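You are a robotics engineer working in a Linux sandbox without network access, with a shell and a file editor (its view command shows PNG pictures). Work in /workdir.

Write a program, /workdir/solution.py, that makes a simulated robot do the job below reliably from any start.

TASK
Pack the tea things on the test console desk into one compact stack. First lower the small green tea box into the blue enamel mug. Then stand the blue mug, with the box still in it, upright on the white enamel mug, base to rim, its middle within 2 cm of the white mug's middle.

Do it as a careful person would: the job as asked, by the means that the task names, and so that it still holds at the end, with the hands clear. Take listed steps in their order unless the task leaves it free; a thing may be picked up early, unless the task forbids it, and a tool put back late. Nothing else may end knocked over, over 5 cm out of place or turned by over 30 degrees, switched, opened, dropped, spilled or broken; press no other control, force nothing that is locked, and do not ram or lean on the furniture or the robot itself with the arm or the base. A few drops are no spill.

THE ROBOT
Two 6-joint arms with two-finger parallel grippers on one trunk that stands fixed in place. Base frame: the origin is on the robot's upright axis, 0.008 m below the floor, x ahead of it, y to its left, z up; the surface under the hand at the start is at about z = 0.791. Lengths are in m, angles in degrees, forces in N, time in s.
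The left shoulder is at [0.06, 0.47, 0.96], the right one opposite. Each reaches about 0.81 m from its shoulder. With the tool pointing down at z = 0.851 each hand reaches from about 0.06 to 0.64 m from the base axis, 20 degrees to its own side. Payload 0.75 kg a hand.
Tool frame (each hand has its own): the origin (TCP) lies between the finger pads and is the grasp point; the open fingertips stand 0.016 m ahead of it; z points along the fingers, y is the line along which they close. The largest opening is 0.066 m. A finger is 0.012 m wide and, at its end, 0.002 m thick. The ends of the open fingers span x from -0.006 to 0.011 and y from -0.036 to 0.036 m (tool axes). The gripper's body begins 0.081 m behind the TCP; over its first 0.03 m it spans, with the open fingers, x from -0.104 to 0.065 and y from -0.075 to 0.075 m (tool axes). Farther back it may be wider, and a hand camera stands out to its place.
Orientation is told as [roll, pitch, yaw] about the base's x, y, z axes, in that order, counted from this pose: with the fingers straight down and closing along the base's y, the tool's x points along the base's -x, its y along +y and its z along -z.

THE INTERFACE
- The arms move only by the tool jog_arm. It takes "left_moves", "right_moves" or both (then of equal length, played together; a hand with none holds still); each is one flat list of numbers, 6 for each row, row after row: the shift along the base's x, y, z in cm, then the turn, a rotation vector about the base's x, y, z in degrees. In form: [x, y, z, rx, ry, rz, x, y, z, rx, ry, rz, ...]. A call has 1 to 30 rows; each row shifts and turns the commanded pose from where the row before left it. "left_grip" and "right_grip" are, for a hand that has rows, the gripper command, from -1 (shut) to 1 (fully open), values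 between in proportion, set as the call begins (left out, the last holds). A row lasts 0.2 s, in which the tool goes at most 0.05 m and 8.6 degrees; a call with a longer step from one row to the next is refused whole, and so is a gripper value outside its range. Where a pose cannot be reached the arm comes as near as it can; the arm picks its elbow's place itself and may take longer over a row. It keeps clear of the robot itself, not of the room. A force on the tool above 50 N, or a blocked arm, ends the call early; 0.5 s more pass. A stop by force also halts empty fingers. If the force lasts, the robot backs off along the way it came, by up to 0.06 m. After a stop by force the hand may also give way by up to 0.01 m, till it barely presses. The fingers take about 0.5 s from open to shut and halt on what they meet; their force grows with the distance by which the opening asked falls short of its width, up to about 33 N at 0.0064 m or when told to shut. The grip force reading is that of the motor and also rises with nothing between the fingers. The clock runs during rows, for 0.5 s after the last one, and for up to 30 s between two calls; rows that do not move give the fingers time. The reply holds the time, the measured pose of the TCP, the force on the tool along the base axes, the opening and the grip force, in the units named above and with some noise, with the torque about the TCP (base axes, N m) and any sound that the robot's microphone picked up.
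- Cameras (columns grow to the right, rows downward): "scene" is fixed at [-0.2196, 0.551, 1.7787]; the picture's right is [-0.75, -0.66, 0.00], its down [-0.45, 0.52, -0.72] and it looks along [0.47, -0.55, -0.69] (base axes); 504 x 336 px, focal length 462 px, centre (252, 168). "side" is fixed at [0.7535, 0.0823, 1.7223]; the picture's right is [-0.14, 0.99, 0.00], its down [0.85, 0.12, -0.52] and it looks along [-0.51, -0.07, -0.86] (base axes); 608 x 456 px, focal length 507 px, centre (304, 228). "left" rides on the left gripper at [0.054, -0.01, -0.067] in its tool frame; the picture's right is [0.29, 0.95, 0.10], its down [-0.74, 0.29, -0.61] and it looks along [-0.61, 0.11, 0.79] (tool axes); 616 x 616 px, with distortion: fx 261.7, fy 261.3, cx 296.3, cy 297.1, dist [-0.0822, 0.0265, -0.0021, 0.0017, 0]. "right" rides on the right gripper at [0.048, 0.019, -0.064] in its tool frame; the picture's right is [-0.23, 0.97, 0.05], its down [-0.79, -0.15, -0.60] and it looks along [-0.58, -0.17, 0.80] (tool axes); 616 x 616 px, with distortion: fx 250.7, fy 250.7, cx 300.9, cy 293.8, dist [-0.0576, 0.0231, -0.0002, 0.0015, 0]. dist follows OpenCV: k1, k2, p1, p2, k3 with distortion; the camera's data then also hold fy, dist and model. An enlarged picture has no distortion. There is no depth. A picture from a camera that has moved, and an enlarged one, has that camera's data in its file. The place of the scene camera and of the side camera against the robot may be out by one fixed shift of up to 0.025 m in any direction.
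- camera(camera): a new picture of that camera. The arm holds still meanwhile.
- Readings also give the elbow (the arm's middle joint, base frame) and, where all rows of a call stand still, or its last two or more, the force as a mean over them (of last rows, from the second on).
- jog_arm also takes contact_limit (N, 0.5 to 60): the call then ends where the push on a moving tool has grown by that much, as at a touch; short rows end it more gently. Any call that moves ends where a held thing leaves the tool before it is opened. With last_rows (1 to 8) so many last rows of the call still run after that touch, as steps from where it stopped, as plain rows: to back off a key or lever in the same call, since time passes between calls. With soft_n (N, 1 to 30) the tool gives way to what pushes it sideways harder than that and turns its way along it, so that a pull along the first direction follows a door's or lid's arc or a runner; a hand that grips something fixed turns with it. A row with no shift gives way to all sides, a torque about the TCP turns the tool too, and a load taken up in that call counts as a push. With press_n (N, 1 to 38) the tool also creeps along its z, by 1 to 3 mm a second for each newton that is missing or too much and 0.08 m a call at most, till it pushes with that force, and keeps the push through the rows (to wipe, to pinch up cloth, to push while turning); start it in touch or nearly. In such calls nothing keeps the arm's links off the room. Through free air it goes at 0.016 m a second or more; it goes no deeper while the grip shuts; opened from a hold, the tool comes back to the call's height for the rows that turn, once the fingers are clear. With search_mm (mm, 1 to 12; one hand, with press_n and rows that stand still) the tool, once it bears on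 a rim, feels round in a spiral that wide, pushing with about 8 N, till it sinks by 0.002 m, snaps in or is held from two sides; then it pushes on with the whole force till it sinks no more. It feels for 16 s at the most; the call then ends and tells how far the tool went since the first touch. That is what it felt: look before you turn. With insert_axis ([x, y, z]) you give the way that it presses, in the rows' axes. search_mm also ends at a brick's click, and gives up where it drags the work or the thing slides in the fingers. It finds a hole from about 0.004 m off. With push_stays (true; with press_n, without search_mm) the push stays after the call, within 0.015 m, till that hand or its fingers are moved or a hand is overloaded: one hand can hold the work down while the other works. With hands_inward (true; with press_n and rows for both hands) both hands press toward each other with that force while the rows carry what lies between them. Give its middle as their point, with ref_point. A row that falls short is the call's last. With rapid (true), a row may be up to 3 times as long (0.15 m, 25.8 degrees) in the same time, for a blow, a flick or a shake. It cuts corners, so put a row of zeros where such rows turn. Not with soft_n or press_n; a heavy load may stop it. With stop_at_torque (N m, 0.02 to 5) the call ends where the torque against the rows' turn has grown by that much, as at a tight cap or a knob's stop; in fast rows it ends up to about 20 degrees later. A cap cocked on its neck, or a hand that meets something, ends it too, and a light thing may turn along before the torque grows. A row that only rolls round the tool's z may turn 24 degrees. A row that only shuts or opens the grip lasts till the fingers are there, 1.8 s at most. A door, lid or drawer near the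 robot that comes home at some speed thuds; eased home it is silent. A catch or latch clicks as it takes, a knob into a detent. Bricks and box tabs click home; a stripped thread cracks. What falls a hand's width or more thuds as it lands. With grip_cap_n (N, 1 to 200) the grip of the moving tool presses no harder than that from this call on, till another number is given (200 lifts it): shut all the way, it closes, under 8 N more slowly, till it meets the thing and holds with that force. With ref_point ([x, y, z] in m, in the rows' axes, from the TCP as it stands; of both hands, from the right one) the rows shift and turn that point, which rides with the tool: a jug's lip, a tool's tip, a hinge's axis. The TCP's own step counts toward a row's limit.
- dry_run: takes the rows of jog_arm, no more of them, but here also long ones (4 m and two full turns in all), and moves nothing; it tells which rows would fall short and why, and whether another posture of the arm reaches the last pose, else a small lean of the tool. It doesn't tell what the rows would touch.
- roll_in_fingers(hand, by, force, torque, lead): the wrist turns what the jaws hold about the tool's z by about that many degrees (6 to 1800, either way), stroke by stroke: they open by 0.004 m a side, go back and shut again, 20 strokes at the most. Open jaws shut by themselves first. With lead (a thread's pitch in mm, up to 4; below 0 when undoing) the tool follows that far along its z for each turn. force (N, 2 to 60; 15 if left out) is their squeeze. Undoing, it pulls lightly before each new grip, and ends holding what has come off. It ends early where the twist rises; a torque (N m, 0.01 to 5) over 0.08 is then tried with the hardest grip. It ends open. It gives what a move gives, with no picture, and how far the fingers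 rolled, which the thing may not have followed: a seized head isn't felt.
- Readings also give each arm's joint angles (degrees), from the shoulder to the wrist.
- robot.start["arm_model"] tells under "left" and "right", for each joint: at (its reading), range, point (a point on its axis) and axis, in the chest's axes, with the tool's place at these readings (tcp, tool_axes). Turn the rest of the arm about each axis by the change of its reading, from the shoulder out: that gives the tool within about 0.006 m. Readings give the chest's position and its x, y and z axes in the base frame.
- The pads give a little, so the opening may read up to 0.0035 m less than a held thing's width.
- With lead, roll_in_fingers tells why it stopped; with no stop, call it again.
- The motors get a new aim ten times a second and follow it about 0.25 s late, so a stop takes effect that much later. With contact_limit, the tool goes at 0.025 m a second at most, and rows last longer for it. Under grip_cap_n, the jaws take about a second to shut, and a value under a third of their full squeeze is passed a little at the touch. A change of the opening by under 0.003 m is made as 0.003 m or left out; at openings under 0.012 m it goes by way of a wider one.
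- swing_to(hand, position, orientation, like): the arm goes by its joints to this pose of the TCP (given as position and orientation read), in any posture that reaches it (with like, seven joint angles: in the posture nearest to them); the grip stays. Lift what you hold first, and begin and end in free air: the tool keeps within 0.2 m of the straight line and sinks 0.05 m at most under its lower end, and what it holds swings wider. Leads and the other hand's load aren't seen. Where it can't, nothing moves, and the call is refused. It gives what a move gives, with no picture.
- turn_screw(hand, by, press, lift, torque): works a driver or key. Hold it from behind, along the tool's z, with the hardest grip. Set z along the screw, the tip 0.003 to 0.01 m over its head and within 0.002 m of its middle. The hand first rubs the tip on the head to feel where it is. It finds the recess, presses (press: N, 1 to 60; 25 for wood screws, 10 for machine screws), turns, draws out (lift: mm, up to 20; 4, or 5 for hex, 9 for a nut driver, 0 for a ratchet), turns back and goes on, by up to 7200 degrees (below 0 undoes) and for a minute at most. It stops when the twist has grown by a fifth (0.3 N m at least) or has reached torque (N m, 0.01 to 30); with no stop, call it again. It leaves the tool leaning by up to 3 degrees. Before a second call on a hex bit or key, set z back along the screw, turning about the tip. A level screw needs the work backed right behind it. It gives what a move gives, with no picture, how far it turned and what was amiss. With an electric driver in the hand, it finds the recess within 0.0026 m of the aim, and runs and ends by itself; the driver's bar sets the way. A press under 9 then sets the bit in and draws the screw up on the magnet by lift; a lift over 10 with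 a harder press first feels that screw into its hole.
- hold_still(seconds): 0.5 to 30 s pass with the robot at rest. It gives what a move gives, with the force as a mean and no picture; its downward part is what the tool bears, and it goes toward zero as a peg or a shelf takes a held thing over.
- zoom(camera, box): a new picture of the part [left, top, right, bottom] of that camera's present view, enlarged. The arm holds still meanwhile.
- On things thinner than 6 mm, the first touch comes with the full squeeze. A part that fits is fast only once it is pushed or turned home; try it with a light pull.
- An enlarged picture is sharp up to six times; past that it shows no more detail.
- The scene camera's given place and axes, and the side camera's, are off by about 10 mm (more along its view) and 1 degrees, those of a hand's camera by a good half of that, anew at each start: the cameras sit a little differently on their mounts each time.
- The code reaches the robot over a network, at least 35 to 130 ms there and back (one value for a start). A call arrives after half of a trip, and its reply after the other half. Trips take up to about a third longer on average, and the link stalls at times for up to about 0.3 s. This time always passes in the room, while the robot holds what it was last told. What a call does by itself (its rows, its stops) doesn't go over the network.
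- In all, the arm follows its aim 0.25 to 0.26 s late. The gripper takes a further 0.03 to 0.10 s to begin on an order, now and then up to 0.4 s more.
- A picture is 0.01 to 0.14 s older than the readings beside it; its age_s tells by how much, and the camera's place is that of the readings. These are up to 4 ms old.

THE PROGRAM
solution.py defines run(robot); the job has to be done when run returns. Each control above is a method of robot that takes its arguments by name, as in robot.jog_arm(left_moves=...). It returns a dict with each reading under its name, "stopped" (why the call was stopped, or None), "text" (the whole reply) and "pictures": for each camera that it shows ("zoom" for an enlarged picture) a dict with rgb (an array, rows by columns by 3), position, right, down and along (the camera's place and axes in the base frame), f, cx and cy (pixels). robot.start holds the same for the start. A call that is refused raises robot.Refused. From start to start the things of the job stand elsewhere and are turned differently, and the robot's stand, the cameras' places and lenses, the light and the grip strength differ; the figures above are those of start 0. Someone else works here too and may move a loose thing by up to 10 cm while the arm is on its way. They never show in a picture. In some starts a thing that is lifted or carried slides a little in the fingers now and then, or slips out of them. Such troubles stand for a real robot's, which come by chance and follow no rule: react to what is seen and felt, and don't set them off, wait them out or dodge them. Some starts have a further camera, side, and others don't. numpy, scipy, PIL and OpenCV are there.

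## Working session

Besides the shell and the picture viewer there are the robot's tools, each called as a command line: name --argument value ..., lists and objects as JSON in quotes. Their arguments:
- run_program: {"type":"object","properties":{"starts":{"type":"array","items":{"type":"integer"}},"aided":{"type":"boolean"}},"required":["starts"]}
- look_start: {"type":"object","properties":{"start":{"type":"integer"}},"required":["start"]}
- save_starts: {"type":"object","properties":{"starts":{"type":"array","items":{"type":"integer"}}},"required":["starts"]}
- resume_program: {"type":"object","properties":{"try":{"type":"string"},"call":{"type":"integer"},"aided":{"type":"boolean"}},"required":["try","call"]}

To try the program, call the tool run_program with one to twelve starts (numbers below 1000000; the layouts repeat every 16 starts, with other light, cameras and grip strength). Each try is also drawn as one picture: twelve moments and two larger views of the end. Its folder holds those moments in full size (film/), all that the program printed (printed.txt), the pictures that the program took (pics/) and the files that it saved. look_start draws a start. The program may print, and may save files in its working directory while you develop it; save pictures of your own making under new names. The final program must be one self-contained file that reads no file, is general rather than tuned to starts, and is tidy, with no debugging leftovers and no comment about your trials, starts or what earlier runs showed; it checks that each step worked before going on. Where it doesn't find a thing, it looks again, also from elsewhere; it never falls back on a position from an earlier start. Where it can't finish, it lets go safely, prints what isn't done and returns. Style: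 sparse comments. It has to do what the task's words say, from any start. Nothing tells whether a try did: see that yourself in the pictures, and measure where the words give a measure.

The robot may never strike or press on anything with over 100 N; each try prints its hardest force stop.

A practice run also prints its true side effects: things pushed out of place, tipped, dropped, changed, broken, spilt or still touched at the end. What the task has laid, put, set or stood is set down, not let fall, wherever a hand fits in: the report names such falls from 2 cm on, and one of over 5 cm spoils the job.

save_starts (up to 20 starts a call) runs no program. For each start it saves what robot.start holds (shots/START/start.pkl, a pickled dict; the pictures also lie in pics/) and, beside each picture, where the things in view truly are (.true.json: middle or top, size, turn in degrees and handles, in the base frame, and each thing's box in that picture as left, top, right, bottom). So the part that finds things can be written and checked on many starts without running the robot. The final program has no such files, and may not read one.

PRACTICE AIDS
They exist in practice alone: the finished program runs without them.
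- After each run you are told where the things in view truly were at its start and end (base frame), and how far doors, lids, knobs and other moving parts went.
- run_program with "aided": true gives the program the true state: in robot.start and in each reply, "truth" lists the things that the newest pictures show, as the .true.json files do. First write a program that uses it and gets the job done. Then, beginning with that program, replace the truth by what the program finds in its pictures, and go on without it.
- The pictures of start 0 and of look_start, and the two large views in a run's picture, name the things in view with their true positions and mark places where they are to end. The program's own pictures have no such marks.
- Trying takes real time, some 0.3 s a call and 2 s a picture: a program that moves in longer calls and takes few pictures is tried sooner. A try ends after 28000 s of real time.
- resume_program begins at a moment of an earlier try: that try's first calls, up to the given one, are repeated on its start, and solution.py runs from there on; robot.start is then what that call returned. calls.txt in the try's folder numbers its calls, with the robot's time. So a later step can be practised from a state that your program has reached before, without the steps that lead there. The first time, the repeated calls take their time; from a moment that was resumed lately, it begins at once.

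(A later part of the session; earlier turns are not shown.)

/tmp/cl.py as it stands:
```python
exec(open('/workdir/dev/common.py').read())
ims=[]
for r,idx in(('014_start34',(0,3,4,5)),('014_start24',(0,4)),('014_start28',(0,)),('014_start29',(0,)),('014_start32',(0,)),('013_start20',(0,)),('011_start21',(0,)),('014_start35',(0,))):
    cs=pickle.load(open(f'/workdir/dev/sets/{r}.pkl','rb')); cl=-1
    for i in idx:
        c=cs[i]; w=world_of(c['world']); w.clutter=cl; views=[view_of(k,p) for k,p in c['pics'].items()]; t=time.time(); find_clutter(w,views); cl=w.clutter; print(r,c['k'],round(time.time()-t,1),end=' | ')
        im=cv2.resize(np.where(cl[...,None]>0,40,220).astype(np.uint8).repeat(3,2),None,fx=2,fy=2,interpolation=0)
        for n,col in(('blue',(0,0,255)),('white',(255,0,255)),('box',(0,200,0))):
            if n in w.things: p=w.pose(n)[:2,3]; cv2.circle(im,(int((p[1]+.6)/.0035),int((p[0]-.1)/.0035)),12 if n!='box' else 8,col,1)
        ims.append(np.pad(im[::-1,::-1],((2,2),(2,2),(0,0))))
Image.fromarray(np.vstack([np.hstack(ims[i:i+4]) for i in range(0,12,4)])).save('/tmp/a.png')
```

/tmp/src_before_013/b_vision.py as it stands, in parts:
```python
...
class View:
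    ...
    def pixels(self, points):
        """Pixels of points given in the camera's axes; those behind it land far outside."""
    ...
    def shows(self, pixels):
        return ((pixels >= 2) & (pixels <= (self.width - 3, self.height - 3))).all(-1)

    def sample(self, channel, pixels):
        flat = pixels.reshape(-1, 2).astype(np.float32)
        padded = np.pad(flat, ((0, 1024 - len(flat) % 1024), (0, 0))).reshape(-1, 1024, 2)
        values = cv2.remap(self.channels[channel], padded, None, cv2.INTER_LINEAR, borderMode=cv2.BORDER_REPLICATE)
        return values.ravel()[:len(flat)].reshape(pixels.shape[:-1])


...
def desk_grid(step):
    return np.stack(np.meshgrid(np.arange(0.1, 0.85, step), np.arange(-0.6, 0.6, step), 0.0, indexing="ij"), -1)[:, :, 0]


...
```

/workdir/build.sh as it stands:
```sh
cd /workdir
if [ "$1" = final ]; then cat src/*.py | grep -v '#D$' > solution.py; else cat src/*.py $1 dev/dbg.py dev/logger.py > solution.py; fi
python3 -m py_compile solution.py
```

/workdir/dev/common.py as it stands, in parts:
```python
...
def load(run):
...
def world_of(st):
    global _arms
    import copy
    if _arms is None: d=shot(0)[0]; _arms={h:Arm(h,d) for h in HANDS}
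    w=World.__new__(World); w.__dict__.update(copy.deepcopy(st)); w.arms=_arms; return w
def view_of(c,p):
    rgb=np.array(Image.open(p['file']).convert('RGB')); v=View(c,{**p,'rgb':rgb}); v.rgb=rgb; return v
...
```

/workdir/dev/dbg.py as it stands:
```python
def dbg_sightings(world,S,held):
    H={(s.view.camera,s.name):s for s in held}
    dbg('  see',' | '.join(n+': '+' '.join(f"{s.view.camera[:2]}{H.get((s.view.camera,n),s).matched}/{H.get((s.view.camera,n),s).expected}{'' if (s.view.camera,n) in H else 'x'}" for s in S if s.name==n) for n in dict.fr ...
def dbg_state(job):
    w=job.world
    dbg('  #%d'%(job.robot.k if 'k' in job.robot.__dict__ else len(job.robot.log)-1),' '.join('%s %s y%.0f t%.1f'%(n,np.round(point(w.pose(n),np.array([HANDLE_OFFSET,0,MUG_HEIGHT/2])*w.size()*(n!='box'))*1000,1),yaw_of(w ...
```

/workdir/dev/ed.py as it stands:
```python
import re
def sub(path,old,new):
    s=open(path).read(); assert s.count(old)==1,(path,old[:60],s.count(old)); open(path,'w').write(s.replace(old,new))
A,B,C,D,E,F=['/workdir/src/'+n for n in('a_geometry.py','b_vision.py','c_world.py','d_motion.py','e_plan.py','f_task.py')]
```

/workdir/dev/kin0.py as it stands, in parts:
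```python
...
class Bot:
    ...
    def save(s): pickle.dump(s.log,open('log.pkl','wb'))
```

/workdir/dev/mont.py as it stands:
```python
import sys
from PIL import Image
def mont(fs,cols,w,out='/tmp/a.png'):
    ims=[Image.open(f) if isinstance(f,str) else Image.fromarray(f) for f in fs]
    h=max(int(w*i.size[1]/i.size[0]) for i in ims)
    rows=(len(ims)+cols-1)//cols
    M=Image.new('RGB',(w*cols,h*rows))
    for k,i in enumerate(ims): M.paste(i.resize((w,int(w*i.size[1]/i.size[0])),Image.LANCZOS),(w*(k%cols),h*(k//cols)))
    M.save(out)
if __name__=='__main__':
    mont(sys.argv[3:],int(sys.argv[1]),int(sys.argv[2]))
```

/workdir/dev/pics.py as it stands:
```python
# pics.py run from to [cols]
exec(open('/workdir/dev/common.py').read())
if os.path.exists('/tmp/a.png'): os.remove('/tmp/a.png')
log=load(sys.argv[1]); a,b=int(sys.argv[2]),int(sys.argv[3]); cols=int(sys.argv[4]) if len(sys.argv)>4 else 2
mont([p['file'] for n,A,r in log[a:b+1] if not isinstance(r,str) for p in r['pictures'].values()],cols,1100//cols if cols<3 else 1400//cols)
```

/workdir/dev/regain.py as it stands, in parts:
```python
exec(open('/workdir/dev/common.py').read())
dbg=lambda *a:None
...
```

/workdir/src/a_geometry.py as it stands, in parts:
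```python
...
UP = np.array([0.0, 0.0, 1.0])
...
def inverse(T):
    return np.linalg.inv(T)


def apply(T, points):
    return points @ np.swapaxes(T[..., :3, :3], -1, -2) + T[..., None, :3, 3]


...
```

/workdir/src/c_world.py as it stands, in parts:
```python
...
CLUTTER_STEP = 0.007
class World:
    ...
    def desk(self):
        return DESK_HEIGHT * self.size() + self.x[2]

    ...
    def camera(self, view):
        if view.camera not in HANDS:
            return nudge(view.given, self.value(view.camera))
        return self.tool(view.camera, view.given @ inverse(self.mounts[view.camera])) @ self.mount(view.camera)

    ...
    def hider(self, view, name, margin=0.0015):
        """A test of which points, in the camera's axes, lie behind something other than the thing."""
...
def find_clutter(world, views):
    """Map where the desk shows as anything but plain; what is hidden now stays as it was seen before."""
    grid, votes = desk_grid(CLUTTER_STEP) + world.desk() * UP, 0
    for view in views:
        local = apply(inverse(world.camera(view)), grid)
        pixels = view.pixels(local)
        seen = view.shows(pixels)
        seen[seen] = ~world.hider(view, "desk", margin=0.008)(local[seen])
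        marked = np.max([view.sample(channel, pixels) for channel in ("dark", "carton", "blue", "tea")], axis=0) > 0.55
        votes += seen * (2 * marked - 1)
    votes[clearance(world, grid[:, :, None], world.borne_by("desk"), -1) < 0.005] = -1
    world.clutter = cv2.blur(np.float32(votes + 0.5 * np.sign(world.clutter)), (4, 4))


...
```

View /tmp/b.png

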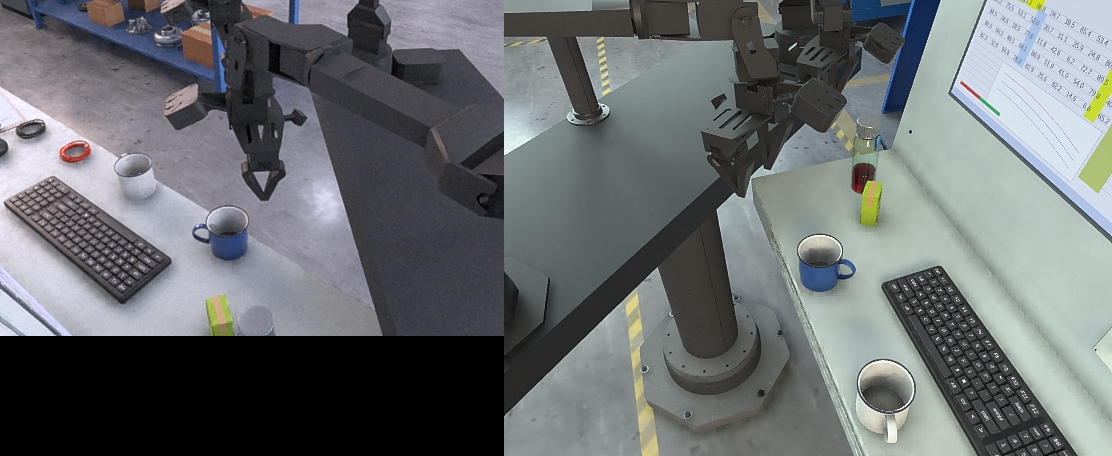

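run_program --starts '[28,29,31,33,34,35]' --aided true

```text
start 28: the program ran to its end; ended at 284 s after 225 calls; force stops 0; side effects: none; picture: runs/015_start28/film.png
truly, at the start (base frame, m): small tea box middle [0.475, -0.029, 0.747], turned 108.0 degrees; enamel mug middle [0.363, 0.024, 0.745], turned -35.0 degrees; enamel mug middle [0.245, -0.158, 0.745], turned 170.0 degrees; lid middle [0.476, 0.202, 0.868], turned -44.0 degrees; glass tea flask middle [0.476, 0.202, 0.793], turned -44.0 degrees; keyboard middle [0.422, -0.297, 0.72], turned -96.0 degrees; test console line selector middle [0.501, -0.437, 0.822], turned to 60.0 degrees (shut 0.0, open 120.0); test console log button middle [0.491, -0.532, 0.813], slid to -0.0 (shut 0.0, open 0.004)
truly, at the end (base frame, m): small tea box middle [0.263, -0.159, 0.824], turned -77.0 degrees; enamel mug middle [0.247, -0.155, 0.817], turned 163.0 degrees; enamel mug middle [0.245, -0.157, 0.745], turned 170.0 degrees; test console line selector middle [0.501, -0.437, 0.822], turned to 60.0 degrees (shut 0.0, open 120.0); keyboard middle [0.422, -0.297, 0.72], turned -96.0 degrees; lid middle [0.476, 0.202, 0.868], turned -44.0 degrees; tied red test lead middle [0.239, -0.552, 0.715], turned -35.0 degrees; test console log button middle [0.491, -0.532, 0.813], slid to -0.0 (shut 0.0, open 0.004)
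truly, parts that move: test console line selector turns from 0 (shut) to 120 (open) degrees: 60 at the start, 60 to 60 on the way, 60 at the end; test console log button slides from 0 (shut) to 4 (open) mm: -0 at the start, -0 to -0 on the way, -0 at the end
Starting over: the tea box is not as it was expected
Trying again: the tea box or the blue mug is not where it was expected
Starting over: the blue mug is not as it was expected
Trying again: the blue mug or the white mug is not where it was expected
Done: the tea box is in the blue mug
Done: the blue mug stands on the white mug

start 29: the program ran to its end; ended at 275 s after 220 calls; force stops 0; side effects: none; picture: runs/015_start29/film.png
truly, at the start (base frame, m): small tea box middle [0.419, 0.131, 0.738], turned 103.0 degrees; enamel mug middle [0.418, -0.063, 0.735], turned 3.0 degrees; enamel mug middle [0.614, -0.26, 0.735], turned -58.0 degrees; lid middle [0.365, 0.214, 0.859], turned -59.0 degrees; glass tea flask middle [0.365, 0.214, 0.784], turned -59.0 degrees
truly, at the end (base frame, m): small tea box middle [0.611, -0.244, 0.812], turned 151.0 degrees; enamel mug middle [0.617, -0.257, 0.806], turned -45.0 degrees; enamel mug middle [0.614, -0.259, 0.735], turned -58.0 degrees; lid middle [0.365, 0.214, 0.859], turned -59.0 degrees; glass tea flask middle [0.365, 0.214, 0.784], turned -59.0 degrees
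truly, parts that move: test console computer door turns from 0 (shut) to 100 (open) degrees: 0 at the start, 0 to 0 on the way, 0 at the end; test console line selector turns from 0 (shut) to 120 (open) degrees: 60 at the start, 60 to 60 on the way, 60 at the end
Starting over: the tea box is not as it was expected
Trying again: the tea box or the blue mug is not where it was expected
Starting over: the blue mug is not as it was expected
Trying again: the blue mug or the white mug is not where it was expected
Done: the tea box is in the blue mug
Done: the blue mug stands on the white mug

start 31: the program ran to its end; ended at 257 s after 201 calls; force stops 0; side effects: none; picture: runs/015_start31/film.png
truly, at the start (base frame, m): small tea box middle [0.434, 0.141, 0.748], turned -2.0 degrees; enamel mug middle [0.338, 0.186, 0.745], turned -44.0 degrees; enamel mug middle [0.298, -0.045, 0.745], turned -163.0 degrees; lid middle [0.424, 0.349, 0.866], turned -66.0 degrees; glass tea flask middle [0.424, 0.349, 0.792], turned -66.0 degrees; keyboard middle [0.473, -0.168, 0.721], turned -84.0 degrees; test console log button middle [0.567, -0.37, 0.812], slid to -0.0 (shut 0.0, open 0.004)
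truly, at the end (base frame, m): small tea box middle [0.314, -0.042, 0.823], turned -30.0 degrees; enamel mug middle [0.302, -0.051, 0.817], turned -135.0 degrees; enamel mug middle [0.298, -0.045, 0.745], turned -164.0 degrees; lid middle [0.424, 0.349, 0.866], turned -66.0 degrees; glass tea flask middle [0.424, 0.349, 0.792], turned -66.0 degrees
truly, parts that move: test console log button slides from 0 (shut) to 4 (open) mm: -0 at the start, -0 to -0 on the way, -0 at the end; test console print button slides from 0 (shut) to 4 (open) mm: -0 at the start, -0 to -0 on the way, -0 at the end; test console line selector turns from 0 (shut) to 120 (open) degrees: 60 at the start, 60 to 60 on the way, 60 at the end
Starting over: the tea box is not as it was expected
Starting over: the blue mug is not as it was expected
Trying again: the blue mug or the white mug is not where it was expected
Done: the tea box is in the blue mug
Done: the blue mug stands on the white mug

start 33: the program ran to its end; ended at 490 s after 353 calls; force stops 0; side effects: none; picture: runs/015_start33/film.png
truly, at the start (base frame, m): small tea box middle [0.56, 0.061, 0.85], turned -93.0 degrees; enamel mug middle [0.406, 0.116, 0.848], turned -49.0 degrees; enamel mug middle [0.344, -0.174, 0.848], turned -79.0 degrees; lid middle [0.591, 0.322, 0.989], turned -116.0 degrees; glass tea flask middle [0.591, 0.322, 0.903], turned -116.0 degrees; keyboard middle [0.537, -0.234, 0.818], turned -94.0 degrees; test console line selector middle [0.638, -0.298, 0.935], turned to 60.0 degrees (shut 0.0, open 120.0)
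truly, at the end (base frame, m): 
truly, parts that move: test console line selector turns from 0 (shut) to 120 (open) degrees: 60 at the start, 60 to 60 on the way, 60 at the end; test console log button slides from 0 (shut) to 4 (open) mm: -0 at the start, -0 to -0 on the way, -0 at the end
Starting over: the tea box is not as it was expected
Starting over: stopped in row 23 (left hand): the held thing left the tool; the commanded pose is now the measured one
Starting over: something next to the tea box has moved
Starting over: the blue mug is not as it was expected
Starting over: stopped in row 5 (right hand): the held thing left the tool; the commanded pose is now the measured one
Trying again: the blue mug or the white mug is not where it was expected
Done: the tea box is in the blue mug
Done: the blue mug stands on the white mug

start 34: the program ran to its end; ended at 252 s after 201 calls; force stops 0; side effects: none; picture: runs/015_start34/film.png
truly, at the start (base frame, m): small tea box middle [0.459, 0.099, 0.744], turned 169.0 degrees; enamel mug middle [0.267, 0.041, 0.742], turned -53.0 degrees; enamel mug middle [0.268, -0.205, 0.742], turned 19.0 degrees; lid middle [0.419, 0.261, 0.879], turned -125.0 degrees; glass tea flask middle [0.419, 0.261, 0.797], turned -125.0 degrees; keyboard middle [0.43, -0.233, 0.717], turned -86.0 degrees
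truly, at the end (base frame, m): small tea box middle [0.255, -0.21, 0.82], turned 81.0 degrees; enamel mug middle [0.268, -0.204, 0.814], turned 24.0 degrees; enamel mug middle [0.268, -0.205, 0.742], turned 19.0 degrees; lid middle [0.419, 0.261, 0.879], turned -125.0 degrees; tied red test lead middle [0.3, -0.508, 0.711], turned -61.0 degrees; glass tea flask middle [0.419, 0.261, 0.797], turned -125.0 degrees; keyboard middle [0.43, -0.233, 0.717], turned -86.0 degrees; test console line selector middle [0.583, -0.327, 0.818], turned to 60.0 degrees (shut 0.0, open 120.0)
truly, parts that move: test console line selector turns from 0 (shut) to 120 (open) degrees: 60 at the start, 60 to 60 on the way, 60 at the end; test console log button slides from 0 (shut) to 4 (open) mm: -0 at the start, -0 to -0 on the way, -0 at the end; test console print button slides from 0 (shut) to 4 (open) mm: -0 at the start, -0 to -0 on the way, -0 at the end; test console clear button slides from 0 (shut) to 4 (open) mm: -0 at the start, -0 to -0 on the way, -0 at the end
Starting over: the tea box is not as it was expected
Trying again: the tea box or the blue mug is not where it was expected
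Starting over: the blue mug is not as it was expected
Trying again: the blue mug or the white mug is not where it was expected
Done: the tea box is in the blue mug
Done: the blue mug stands on the white mug

start 35: the program ran to its end; ended at 227 s after 194 calls; force stops 0; side effects: none; picture: runs/015_start35/film.png
truly, at the start (base frame, m): small tea box middle [0.494, 0.059, 0.74], turned 142.0 degrees; enamel mug middle [0.326, 0.02, 0.737], turned -46.0 degrees; enamel mug middle [0.295, -0.13, 0.737], turned -155.0 degrees; lid middle [0.521, 0.25, 0.876], turned -142.0 degrees; keyboard middle [0.49, -0.238, 0.711], turned -91.0 degrees; glass tea flask middle [0.521, 0.25, 0.794], turned -142.0 degrees; test console line selector middle [0.609, -0.343, 0.814], turned to 60.0 degrees (shut 0.0, open 120.0); tied red test lead middle [0.366, -0.462, 0.707], turned -18.0 degrees
truly, at the end (base frame, m): small tea box middle [0.31, -0.129, 0.815], turned -149.0 degrees; enamel mug middle [0.294, -0.127, 0.809], turned -167.0 degrees; enamel mug middle [0.295, -0.13, 0.737], turned -155.0 degrees; lid middle [0.521, 0.25, 0.876], turned -142.0 degrees; tied red test lead middle [0.366, -0.462, 0.707], turned -18.0 degrees; glass tea flask middle [0.521, 0.25, 0.794], turned -142.0 degrees
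truly, parts that move: test console line selector turns from 0 (shut) to 120 (open) degrees: 60 at the start, 60 to 60 on the way, 60 at the end
Starting over: the tea box is not as it was expected
Starting over: the blue mug is not as it was expected
Trying again: the blue mug or the white mug is not where it was expected
Done: the tea box is in the blue mug
Done: the blue mug stands on the white mug
```

View /workdir/runs/015_start33/film.png

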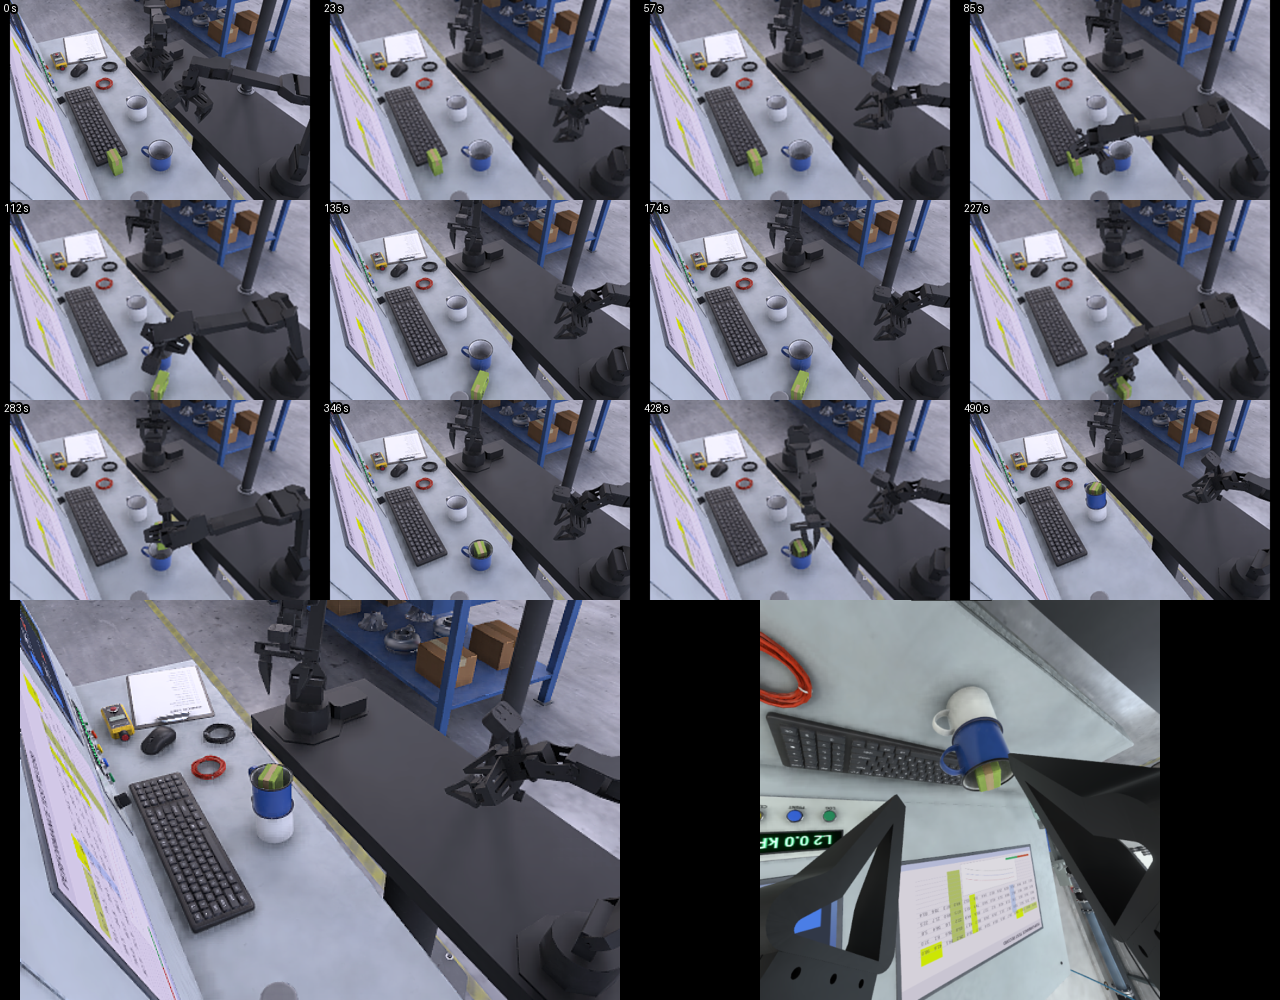

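```bash
cd /workdir && export OMP_NUM_THREADS=1 && cat runs/015_start33/dbg.txt | grep -v "^ *sight\|^ *state" | cut -c1-170 | head -150; cat > /tmp/cl2.py <<'E'
exec(open('/workdir/dev/common.py').read())
rows=[]
for r in('014_start29','014_start34','014_start35'):
    c=pickle.load(open(f'/workdir/dev/sets/{r}.pkl','rb'))[0]; w=world_of(c['world']); ims=[]
    grid=desk_grid(CLUTTER_STEP)+w.desk()*UP
    for k,p in c['pics'].items():
        v=view_of(k,p); local=apply(inverse(w.camera(v)),grid); px=v.pixels(local); seen=v.shows(px); seen[seen]=~w.hider(v,'desk',margin=.008)(local[seen])
        g=v.sample('grey',px); im=np.clip(g*160,0,255).astype(np.uint8)[...,None].repeat(3,2); im[g<.46,0]=160; im[~seen]=(0,0,120)
        ims.append(cv2.resize(im[::-1,::-1],None,fx=2,fy=2,interpolation=0))
    rows.append(np.hstack(ims))
Image.fromarray(np.vstack(rows)).save('/tmp/a.png')
E
python3 /tmp/cl2.py
```

```text
  see fingers: ri114/127 le108/115
  see blue: sc103/132 ri18/18 le114/136
handle blue 0.39 -0.14
  see white: sc85/90 ri81/90 le0/0x
handle white 0.62 -0.0
  see box: sc111/115 ri100/116 le94/99
  #20 blue [401.9 112.1 842. ] y-48 t0.0 box [554.7  57.3 845. ] y87 t0.1 white [ 341.7 -176.4  842. ] y-78 t0.0 s1.021
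flask [[588.3 317.9 799. ]] [0.75, 0.06, 0.01]
panel -4.3 0.64 -728 0.13
SHIFT ('move', 'box', 'box') [-23.  -13.4   0.    0.    0.  -28.4]
relay 12.942571997789734 16.42981959260064 [-160.8  -36.3   -0.    -0.    -0.1   60. ]
plan box right False 49 0.0
route right 1 [163. 161. 155. 147. 137. 125. 111.  98.  84.  87.  56.  48.  42.  40.]
  see 
  #26 blue [401.9 112.1 842. ] y-48 t0.0 box [531.7  43.9 845. ] y59 t0.1 white [ 341.7 -176.4  842. ] y-78 t0.0 s1.021
  see box: sc0/115x ri51/108x le35/113x
  see box: sc31/116x ri58/101x le44/110x
LOST ['box']
  #29 blue [401.9 112.1 842. ] y-48 t0.0 white [ 341.7 -176.4  842. ] y-78 t0.0 s1.021
SETBACK the tea box is not as it was expected
route right 1 [ 43.  45.  50.  61.  76.  75.  87. 103. 118. 133. 145. 155. 162. 164.]
  see box: sc111/115 ri100/116 le93/98
  #39 blue [402.5 111.7 842.4] y-48 t0.0 box [555.1  56.8 845.5] y88 t0.1 white [ 342.  -176.8  842.4] y-78 t0.0 s1.020
relay 12.168480859304456 14.09950293080381 [-29.9  38.9  -0.3  -0.7   4.8  16.6]
plan box left False 36 3.6
route left 1 [195. 195. 181. 172. 154. 142. 130. 117.  85.  67.  58.  54.  44.  34.]
  see 
  #46 blue [402.5 111.7 842.4] y-48 t0.0 box [555.1  56.8 845.5] y88 t0.1 white [ 342.  -176.8  842.4] y-78 t0.0 s1.020
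  see box: sc58/58 ri101/116 le54/58
  #49 blue [402.2 111.8 843. ] y-48 t0.0 box [554.7  57.4 846.2] y88 t0.1 white [ 341.6 -176.4  843. ] y-78 t0.0 s1.019
pick err [-7.4 18.9 56.4  0.7  0.5 -0.3]
  see box: sc41/41 ri93/108 le54/58
  #55 blue [402.2 111.8 843.2] y-48 t0.0 box [554.6  57.8 846.3] y88 t0.1 white [ 341.6 -176.3  843.2] y-78 t0.0 s1.018
pick err [-2.7  9.8 30.9 -0.   0.2  0. ]
  see box: sc37/39 ri90/101 le50/58
  #62 blue [402.1 112.  843.4] y-48 t0.0 box [554.5  58.  846.7] y88 t0.2 white [ 341.4 -176.3  843.4] y-78 t0.0 s1.018
pick err [-0.1  0.1 -0.2  0.4  0.3 -0.1]
pick end [-0.1  0.1 -0.2  0.4  0.3 -0.1]
width 0.0437 0.0379 7.1
SHIFT ('sits_well', 'box', 'blue') [ 3.6 69.6  0.   0.   0.  22.9]
  see box: sc40/42 ri101/101 le44/53
  #69 blue [409.5 186.9 843.4] y-25 t0.0 box [551.9  70.1 884.4] y90 t0.6 white [ 341.4 -176.3  843.4] y-78 t0.0 s1.018
held [-0.8  1.8  0.1 -9.6 -0.6  6.9] [-0.1 -0.1  0.6] 0.0421
route left 1 [ 8. 37. 42. 32. 45. 50. 52. 57. 54. 55. 38. 26.]
STOPPED stopped in row 23 (left hand): the held thing left the tool; the commanded pose is now the measured one
SETBACK stopped in row 23 (left hand): the held thing left the tool; the commanded pose is now the measured one
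route left 1 [ 29.  41.  48.  71.  92. 112. 137. 167. 175. 175. 174. 170. 163.]
  see box: sc63/63 ri0/0x le75/80
  #84 blue [410.2 187.  844.8] y-25 t0.0 box [457.2 225.6 831.9] y160 t90.1 white [ 341.9 -175.8  844.8] y-78 t0.0 s1.016
relay inf 25.83143824200932 [-13.8  77.9  -0.2  -0.2  -0.1 -90. ]
plan box left True 0 0.0
route left 1 [174. 185. 189. 186. 179. 166. 150. 129. 102.  86.  63.  40.  28.  16.]
  see blue: sc0/24x ri10/143x le0/87x
  see blue: sc0/24x ri16/139x le14/86x
LOST ['blue']
  #93 box [457.2 225.6 831.9] y160 t90.1 white [ 341.9 -175.8  844.8] y-78 t0.0 s1.016
SETBACK something next to the tea box has moved
route left 1 [ 32.  41.  54.  70.  88. 106. 123. 141. 157. 171. 182. 189. 191. 187.]
  see blue: sc100/126 ri22/23 le98/136
handle blue 0.4 -0.14
  #103 blue [401.6 112.  844. ] y-48 t0.0 box [457.1 225.8 831. ] y161 t90.1 white [ 341.8 -176.   843.9] y-78 t0.0 s1.017
relay inf 13.274898367524122 [   0.     0.    -0.3   -0.3   -0.1 -120. ]
plan box left True 0 0.0
route left 1 [195. 192. 183. 171. 156. 139. 122. 107.  91.  68.  60.  51.  37.  28.]
  see blue: sc0/0x ri111/139 le87/106
  #112 blue [401.4 112.1 843.2] y-48 t0.0 box [456.9 226.1 830.2] y161 t90.1 white [ 341.7 -175.7  843.2] y-78 t0.0 s1.018
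  see box: sc66/66 ri31/38 le114/114
  #115 blue [401.3 111.8 843.3] y-48 t0.0 box [457.1 226.4 830.9] y139 t90.0 white [ 341.7 -175.9  843.3] y-78 t0.0 s1.017
pick err [ 1.5 -0.9 65.7 -0.2  0.2 -0.8]
  see box: sc48/48 ri28/29 le80/80
  #120 blue [401.2 111.8 843.2] y-48 t0.0 box [457.2 226.4 831. ] y154 t90.1 white [ 341.7 -175.9  843.2] y-78 t0.0 s1.017
pick err [-0.6 -0.4 30.8  0.2  0.1  0.2]
  see box: sc44/44 ri28/28 le80/80
  #126 blue [401.1 111.8 843.2] y-48 t0.0 box [457.2 226.4 831. ] y167 t90.1 white [ 341.6 -176.   843.2] y-78 t0.0 s1.017
pick err [-0.4 -0.5  0.1  0.2  0.1  0. ]
pick end [-0.4 -0.5  0.1  0.2  0.1  0. ]
width 0.0367 0.0377 7.3
  see box: sc44/48 ri54/55 le72/80
  #132 blue [401.  111.8 843.3] y-48 t0.0 box [456.8 227.1 869.8] y-178 t89.3 white [ 341.5 -176.   843.3] y-78 t0.0 s1.017
held [ 0.5  0.2 -0.3 -0.3 -0.4 -0. ] [ 0.3 -0.2  0.5] 0.0367
route left 1 [ 9. 28. 60. 76. 78. 69. 48. 30.]
  see box: sc45/49 ri43/54 le75/80
  #137 blue [401.  111.8 843.4] y-48 t0.0 box [456.2 226.3 875. ] y-145 t89.7 white [ 341.4 -176.   843.4] y-78 t0.0 s1.017
place err [-0.9  0.5 44.1 -0.4  0.5  0.3] 0.0367
  see box: sc45/49 ri27/32 le74/80
  #142 blue [401.  111.8 843.5] y-48 t0.0 box [456.9 225.6 845.1] y41 t90.2 white [ 341.4 -176.   843.5] y-78 t0.0 s1.017
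final err [-0.2 -0.2 14.1  0.2 -0.2  0. ] -1
  see box: sc41/41 ri24/24 le75/80
  #146 blue [401.  111.8 843.4] y-48 t0.0 box [457.9 226.  831.5] y-99 t89.6 white [ 341.3 -176.   843.4] y-78 t0.0 s1.016
final err [ 0.7  0.2  0.7 -0.4  0.1 -0.1] -1
route left 1 [ 13.  39.  57.  73.  93. 117. 141. 170. 196. 203. 204. 198. 190. 189.]
  see blue: sc100/130 ri114/139 le94/136 | box: sc106/108 ri44/47 le113/116
  #153 blue [400.7 111.8 843. ] y-48 t0.0 box [457.4 225.8 831. ] y-172 t90.0 white [ 341.1 -176.   843.1] y-78 t0.0 s1.017
plan box left False 34 0.0
route left 1 [191. 192. 181. 172. 164. 153. 135. 116.  97.  79.  61.  48.  35.  27.]
  see blue: sc102/122 ri114/139 le70/73
  #159 blue [400.6 112.1 843.2] y-48 t0.1 box [457.4 226.  831.1] y-173 t90.0 white [ 341.  -176.   843.3] y-78 t0.0 s1.018
  see box: sc65/65 ri44/47 le111/114
  #162 blue [400.6 112.1 843. ] y-48 t0.1 box [457.4 226.  830.9] y-151 t89.7 white [ 341.1 -175.9  843.1] y-78 t0.0 s1.018
pick err [-2.1 19.1 65.3  0.4  0.2  0.2]
  see box: sc51/51 ri44/47 le110/110
  #167 blue [400.6 112.  843.1] y-48 t0.1 box [457.4 226.  830.9] y-149 t89.7 white [ 341.1 -175.9  843.1] y-78 t0.0 s1.018
pick err [-1.4 10.  31.6  0.2  0.1 -0.1]
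  see box: sc52/52 ri44/47 le56/56
  #172 blue [400.6 112.1 843.2] y-48 t0.1 box [457.5 226.1 831.1] y-151 t89.8 white [ 341.1 -175.9  843.3] y-78 t0.0 s1.018
pick err [-0.3 -0.6 -1.  -0.1  0.2  0. ]
pick end [-0.4 -0.1 -0.7  0.   0.1 -0. ]
width 0.0367 0.0377 7.4
  see box: sc51/51 ri50/63 le56/58
  #178 blue [400.6 112.1 843.2] y-48 t0.1 box [457.  238.  870.6] y123 t89.8 white [ 341.1 -176.   843.2] y-78 t0.0 s1.018
held [-0.7  0.2  0.5  0.  -0.4  0.7] [-0.6  0.1 -0.3] 0.0367
route left 1 [ 10.  33.  27.  50.  61. 105. 116. 123. 126. 124. 114.  96.  70.  37.]
  see box: sc15/17x ri103/104 le60/60 | blue: sc63/69 ri106/132 le0/1x
  #185 blue [400.7 112.6 843. ] y-48 t0.1 box [390.9 122.4 968.2] y-107 t3.9 white [ 341.  -175.8  843. ] y-78 t0.0 s1.017
place err [  1.1  -2.3 116.2  -3.7   1.3   0.6] 0.0367
  see box: sc21/24 ri102/104 le57/59 | blue: sc70/85 ri105/132 le0/3x
  #193 blue [400.7 112.8 842.9] y-48 t0.1 box [390.4 127.2 967.2] y-108 t0.3 white [ 341.  -175.9  843. ] y-78 t0.0 s1.018
place err [  0.7   2.4 115.3  -0.3  -0.   -0.2] 0.0367
  see box: sc20/22 ri101/102 le57/59 | blue: sc52/63 ri98/120 le18/18
  #199 blue [400.6 112.8 842.9] y-48 t0.2 box [390.2 124.9 940.2] y-108 t0.5 white [ 340.9 -176.   843. ] y-78 t0.0 s1.018
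place err [ 0.6  0.1 88.4  0.3 -0.2 -0.3] 0.0367
  see box: sc0/12x ri63/67 le59/60
  #203 blue [400.6 112.8 842.9] y-48 t0.2 box [389.9 125.2 905.4] y-107 t0.2 white [ 340.9 -176.   843.1] y-78 t0.0 s1.018
final err [ 0.2  0.4 53.5  0.2  0.2  0.4] -0.0003
  see box: sc0/11x ri27/31 le50/52
  #207 blue [400.6 112.8 843.1] y-48 t0.2 box [390.3 123.7 851.8] y-107 t0.1 white [ 340.9 -176.   843.2] y-78 t0.0 s1.018
final err [ 0.6 -1.1 -0.3 -0.1  0.2  0.8] -0.0003
route left 1 [ 31.  40.  51.  64.  79.  94. 109. 124. 137. 147. 154. 162. 172. 176.]
  see blue: sc95/130 ri106/124 le104/129 | box: sc51/64 ri40/45 le46/51
  #214 blue [400.6 112.6 843. ] y-48 t0.2 box [390.  123.1 851.8] y-107 t0.1 white [ 340.9 -176.   843.1] y-78 t0.0 s1.019
SHIFT ('move', 'blue', 'blue') [ 18.1  90.1   0.    0.    0.  -27.2]
relay 13.926124768571697 8.072189923608262 [ -37.9 -206.9    0.1   -0.1    0.2   -0. ]
plan blue left False 45 1.5
route left 1 [169. 171. 167. 160. 154. 144. 131. 117. 101.  85.  70.  56.  44.  35.]
  see 
  #219 blue [412.1 199.  843. ] y-75 t0.2 box [407.4 213.2 851.8] y-134 t0.2 white [ 340.9 -176.   843.1] y-78 t0.0 s1.019
  see box: sc0/4x ri0/43x le0/66x | blue: sc0/74x ri0/125x le12/99x
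  see box: sc0/4x ri0/43x le0/56x
  see blue: sc0/67x ri0/125x le13/100x
LOST ['box', 'blue']
  #222 white [ 340.9 -176.   843.1] y-78 t0.0 s1.019
SETBACK the blue mug is not as it was expected
route left 1 [ 65.  67.  74.  86. 104. 126. 144. 159. 173. 187. 197. 206. 212. 214.]
  see blue: sc100/132 ri17/18x le100/136
handle blue 0.4 -0.14
  see box: sc46/64 ri0/0x le46/50
  #235 blue [400.6 111.7 842.7] y-48 t0.0 box [389.4 122.9 852.2] y73 t0.0 white [ 340.8 -176.3  843.1] y-78 t0.0 s1.018
plan blue right False 45 1.6
route right 1 [162. 165. 163. 159. 151. 142. 130. 116. 102.  88.  63.  51.  41.  35.]
  see 
```

View /tmp/a.png

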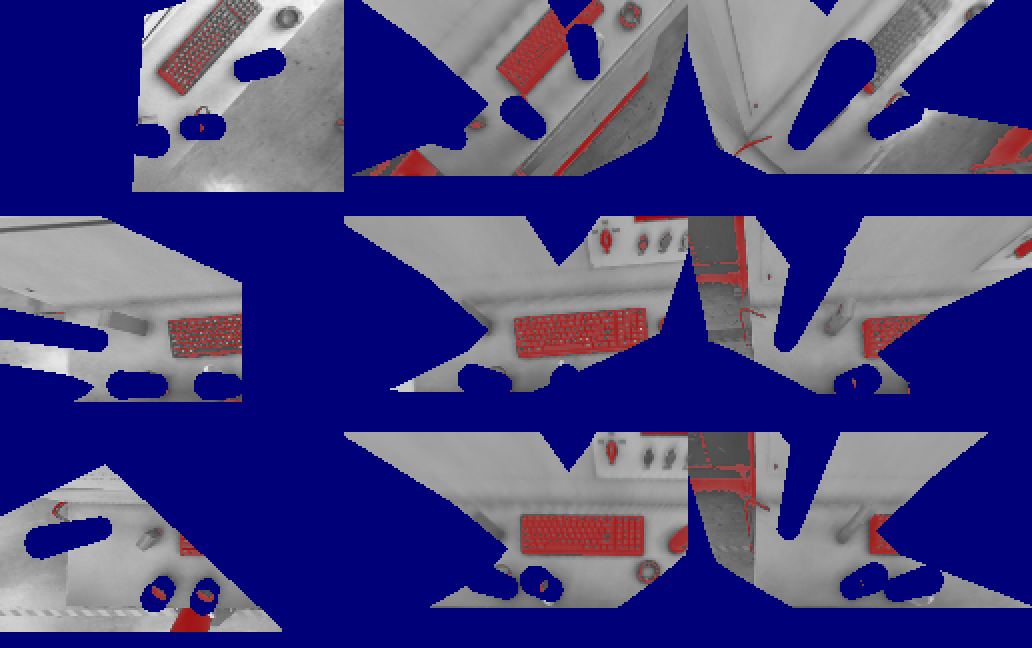

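```bash
cd /workdir && export OMP_NUM_THREADS=1 && python3 - <<'E'
exec(open('/workdir/dev/ed.py').read())
sub(C,'''"tea")], axis=0) > 0.55
        votes += seen * (2 * marked - 1)''','''"tea")], axis=0)
        votes += seen * np.sign(cv2.morphologyEx(marked, cv2.MORPH_CLOSE, np.ones((3, 3))) - 0.47)''')
E
./build.sh && python3 /tmp/cl.py;  cat runs/015_start33/dbg.txt | cut -c1-150 | tail -n +151 | grep -v "^  #" | head -80
```

```text
014_start34 30 0.1 | 014_start34 122 0.1 | 014_start34 131 0.1 | 014_start34 172 0.1 | 014_start24 30 0.1 | 014_start24 136 0.1 | 014_start28 30 0.1 | 014_start29 30 0.1 | 014_start32 30 0.1 | 013_start20 61 0.2 | 011_start21 20 0.2 | 014_start35 34 0.1 |   see blue: sc97/127 ri90/111 le86/115 | box: sc49/64 ri43/53 le42/42
pick err [-13.9 -23.   58.2  -1.5   0.9  -0.2]
  see blue: sc89/123 ri74/101 le76/94
pick err [ -5.6 -13.1  24.7  -0.7   0.3  -0. ]
  see blue: sc86/121 ri66/86 le71/84
pick err [-1.5 -0.3  0.1  0.1 -0.1 -0.1]
pick end [ 0.2  0.7  2.6 -0.  -0.   0. ]
width 0.0054 0.0045 24.9
STOPPED stopped in row 5 (right hand): the held thing left the tool; the commanded pose is now the measured one
SETBACK stopped in row 5 (right hand): the held thing left the tool; the commanded pose is now the measured one
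route right 1 [ 77.  79.  86.  96.  89.  86.  84. 100. 116. 131. 144. 155. 161. 164.]
  see blue: sc100/131 ri54/60 le108/137
handle blue 0.41 -0.16
  see box: sc50/63 ri0/0x le45/50
plan blue right False 36 1.5
route right 1 [170. 175. 176. 173. 167. 157. 144. 130. 112.  85.  69.  54.  41.  31.]
  see 
  see blue: sc95/126 ri83/109 le90/118 | box: sc52/63 ri50/58 le47/52
pick err [ -6.4 -19.2  70.6   0.7  -0.1  -0.4]
  see blue: sc93/120 ri67/97 le81/98
pick err [-3.3 -9.6 31.1  0.3 -0.2  0. ]
  see blue: sc93/119 ri68/100 le74/85
pick err [ 0.6  0.  -0.3 -0.   0.   0. ]
pick end [ 0.6  0.  -0.3 -0.   0.   0. ]
width 0.0046 0.0043 25.0
SHIFT ('sits_well', 'blue', 'white') [-22.1  42.9   0.    0.    0.  -18.9]
  see blue: sc87/102 ri62/77 le71/76
held [ 2.4  4.9  2.2 -1.3  0.1  3. ] [ 1.2 -0.2  1.3] 0.0043
route right 1 [  2.  41.  81. 111.  98. 124. 144. 153. 153. 144. 125.  99.  66.]
  see blue: sc85/92 ri55/75 le63/80 | white: sc0/65x ri0/16x le0/90x
  see white: sc31/54x ri0/15x le28/78x
LOST ['white']
RETRY the blue mug or the white mug is not where it was expected
  see blue: sc81/94 ri54/75 le64/75
held [ 2.5  6.   1.  -1.6  0.2  3.1] [1.6 0.7 0.2] 0.0043
  see white: sc52/58 ri0/11x le63/66
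handle white 0.18 -0.05
route right 1 [45. 45. 46. 46. 47. 47. 48. 48.]
  see blue: sc84/97 ri58/76 le62/86 | white: sc62/63 ri16/16x le84/90
place err [-0.9  1.  51.2  0.2  0.2  0.6] 0.0043
  see blue: sc91/97 ri56/76 le66/84 | white: sc49/52 ri18/18 le55/61
place err [ 0.6  0.2 27.5  0.1 -0.3  1.4] 0.0043
  see blue: sc83/96 ri57/77 le73/82
final err [-0.   1.1 12.6  0.2 -0.2  1.3] -1
  see blue: sc67/75 ri50/70 le56/63
final err [ 1.6  0.1 -0.2 -0.4 -0.6  3. ] -1
route right 1 [ 19.  36.  55.  73.  89. 100. 108. 110. 112. 115. 122. 126.]
  see blue: sc88/106 ri82/97 le81/96 | box: sc46/53 ri45/48 le40/42
real 796 cpu 90
```

View /tmp/a.png

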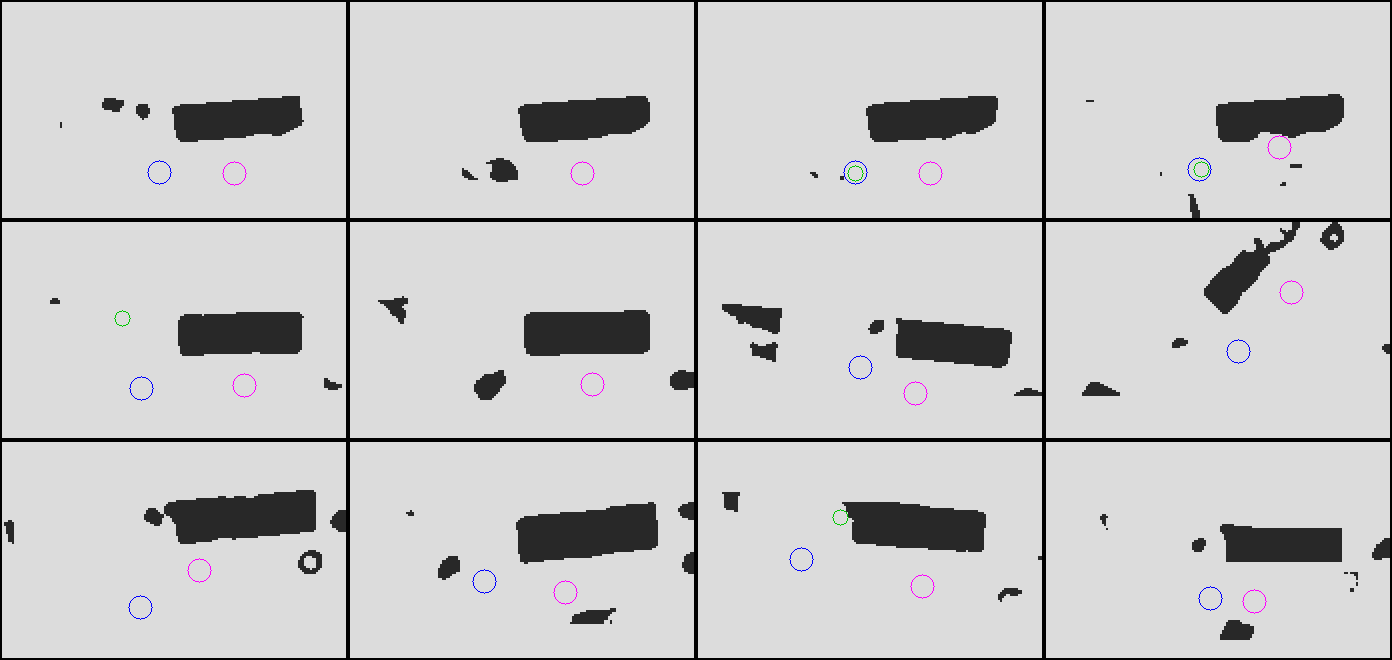

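```bash
cd /workdir && cat dev/calls.py; cat dev/logger.py; python3 dev/calls.py 015_start33 60 76 left | cut -c1-220; grep -h "^width" runs/01*/dbg.txt | awk '$3>0.02{printf "%.1f ",($2-$3)*1000}'
```

```text
exec(open('/workdir/dev/common.py').read())
log=load(sys.argv[1]); a,b=int(sys.argv[2]),int(sys.argv[3]); h=sys.argv[4]
for k in range(a,min(b+1,len(log))):
    n,A,r=log[k]
    if isinstance(r,str): print(k,r); continue
    if n in('zoom','camera'): continue
    print(k,n,len(A.get(h+'_moves',[]))//6,np.array(r[h+'_position'])*1000,r[h+'_contact_force'],r[h+'_gripper_width'],r[h+'_grip_force'],np.delete(r[h+'_joint angles'],2),r['text'].split('\n')[0][:160] if 'all rows' not in r['text'][:30] else '')
if len(sys.argv)>5: print(log[int(sys.argv[5])][2]['text'])


# ======== development only
import pickle as _pk, time as _time, traceback as _tb
class _Log:
    def __init__(s, robot):
        s.robot, s.start, s.Refused = robot, robot.start, robot.Refused; s.log=[('start',{},robot.start)]
    def __getattr__(s, n):
        def f(**k):
            try: r = getattr(s.robot, n)(**k)
            except s.robot.Refused as e:
                dbg('REFUSED', n, e); s.log.append((n,k,str(e))); raise
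            s.log.append((n, k, {**r,'pictures':{c:{a:b for a,b in p.items() if a!='rgb'} for c,p in r['pictures'].items()}}))
            if r.get('stopped'): dbg('STOPPED', r['stopped'])
            for key in r:
                if 'sound' in key or 'heard' in key: dbg('SOUND', key, r[key])
            return r
        return f
_F=[]
def dbg(*a):
    if not _F: _F.append(open('dbg.txt','w')); np.set_printoptions(precision=1,suppress=True,linewidth=200)
    print(*a,file=_F[0],flush=True)
MM=np.array([1000]*3+[1/DEG]*3)
_run=run
def run(robot):
    L=_Log(robot); t=_time.time(); c=_time.process_time()
    try: _run(L)
    finally:
        dbg('real',round(_time.time()-t),'cpu',round(_time.process_time()-c)); _pk.dump(L.log,open('log.pkl','wb'))
63 jog_arm 7 [557.   65.9 882.2] [1.7, -0.8, -0.4] 0.0437 7.1 [ 32.5  45.4  61.1  30.1  47.5 115. ] time: 100.8
64 jog_arm 5 [552.7  78.8 908.7] [24.5, -15.3, -4.7] 0.0424 7.7 [ 31.7  41.7  62.5  28.8  50.6 116.4] time: 102.4
65 jog_arm 3 [551.   80.2 911.5] [-0.4, -0.7, -8.9] 0.0421 7.2 [ 31.5  41.3  62.6  29.   51.3 116.3] time: 103.7
66 jog_arm 3 [552.9  78.5 920.2] [1.8, -0.1, -8.5] 0.0421 7.1 [ 31.6  40.7  62.4  29.2  50.9 116.4] time: 104.9
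70 jog_arm 25 [ 404.5  198.  1016. ] [9.1, -3.5, 3.8] 0.0154 0.2 [24.8 24.1 71.5 31.4 99.3 54.8] time: 112.2
71 swing_to 0 [ 404.7  197.9 1016.2] [-6.9, 3.7, -7.4] 0.0 19.7 [24.8 24.1 71.5 31.4 99.2 54.8] time: 113.1
72 hold_still 0 [ 404.7  197.9 1016.2] [-6.5, 2.1, -8.5] 0.0 19.5 [24.8 24.1 71.5 31.4 99.2 54.8] time: 115.2
73 hold_still 0 [ 404.7  197.9 1016.2] [-7.4, 3.7, -8.9] 0.0 19.6 [24.8 24.1 71.5 31.4 99.2 54.8] time: 117.4
74 jog_arm 7 [ 404.9  197.8 1016.4] [-7.2, 3.2, -7.4] 0.0119 0.1 [24.8 24.1 71.5 31.4 99.2 54.8] time: 119.6
75 jog_arm 0 [ 404.9  197.8 1016.4] [-7.1, 2.6, -8.3] 0.0119 0.1 [24.8 24.1 71.5 31.4 99.2 54.8] time: 121.6
76 jog_arm 26 [ 220.8  311.3 1082.1] [6.1, -6.7, 9.4] 0.0119 0.1 [ 45.1 -47.9 129.8  -0.7  64.1  -1.1] time: 127.4
-0.7 -1.3 -1.7 -1.1 -0.8 0.3 -1.8 -1.6 -1.8 -1.2 -1.6 5.5 -1.1 -2.0 -1.9 -1.8 -1.2 -0.7 -1.3 -1.2 -1.6 -1.3 7.0 -0.9 4.0 -1.3 -0.2 -0.1 1.4 -0.6 -1.6 0.0 -1.6 -1.4 -1.5 0.0 -0.4 -0.1 5.6 -1.4 2.3 -1.2 -1.1 -1.4 -1.4 -1.4 -1.5 -2.5 11.7 3.9 5.9 -1.1 -1.5 -1.1 -1.0 -1.3 -1.4 5.8 -1.0 -1.0 -1.5 -1.0 
```

```bash
cd /workdir && python3 dev/pics.py 015_start33 59 70 3
```

```text
(no output)
```

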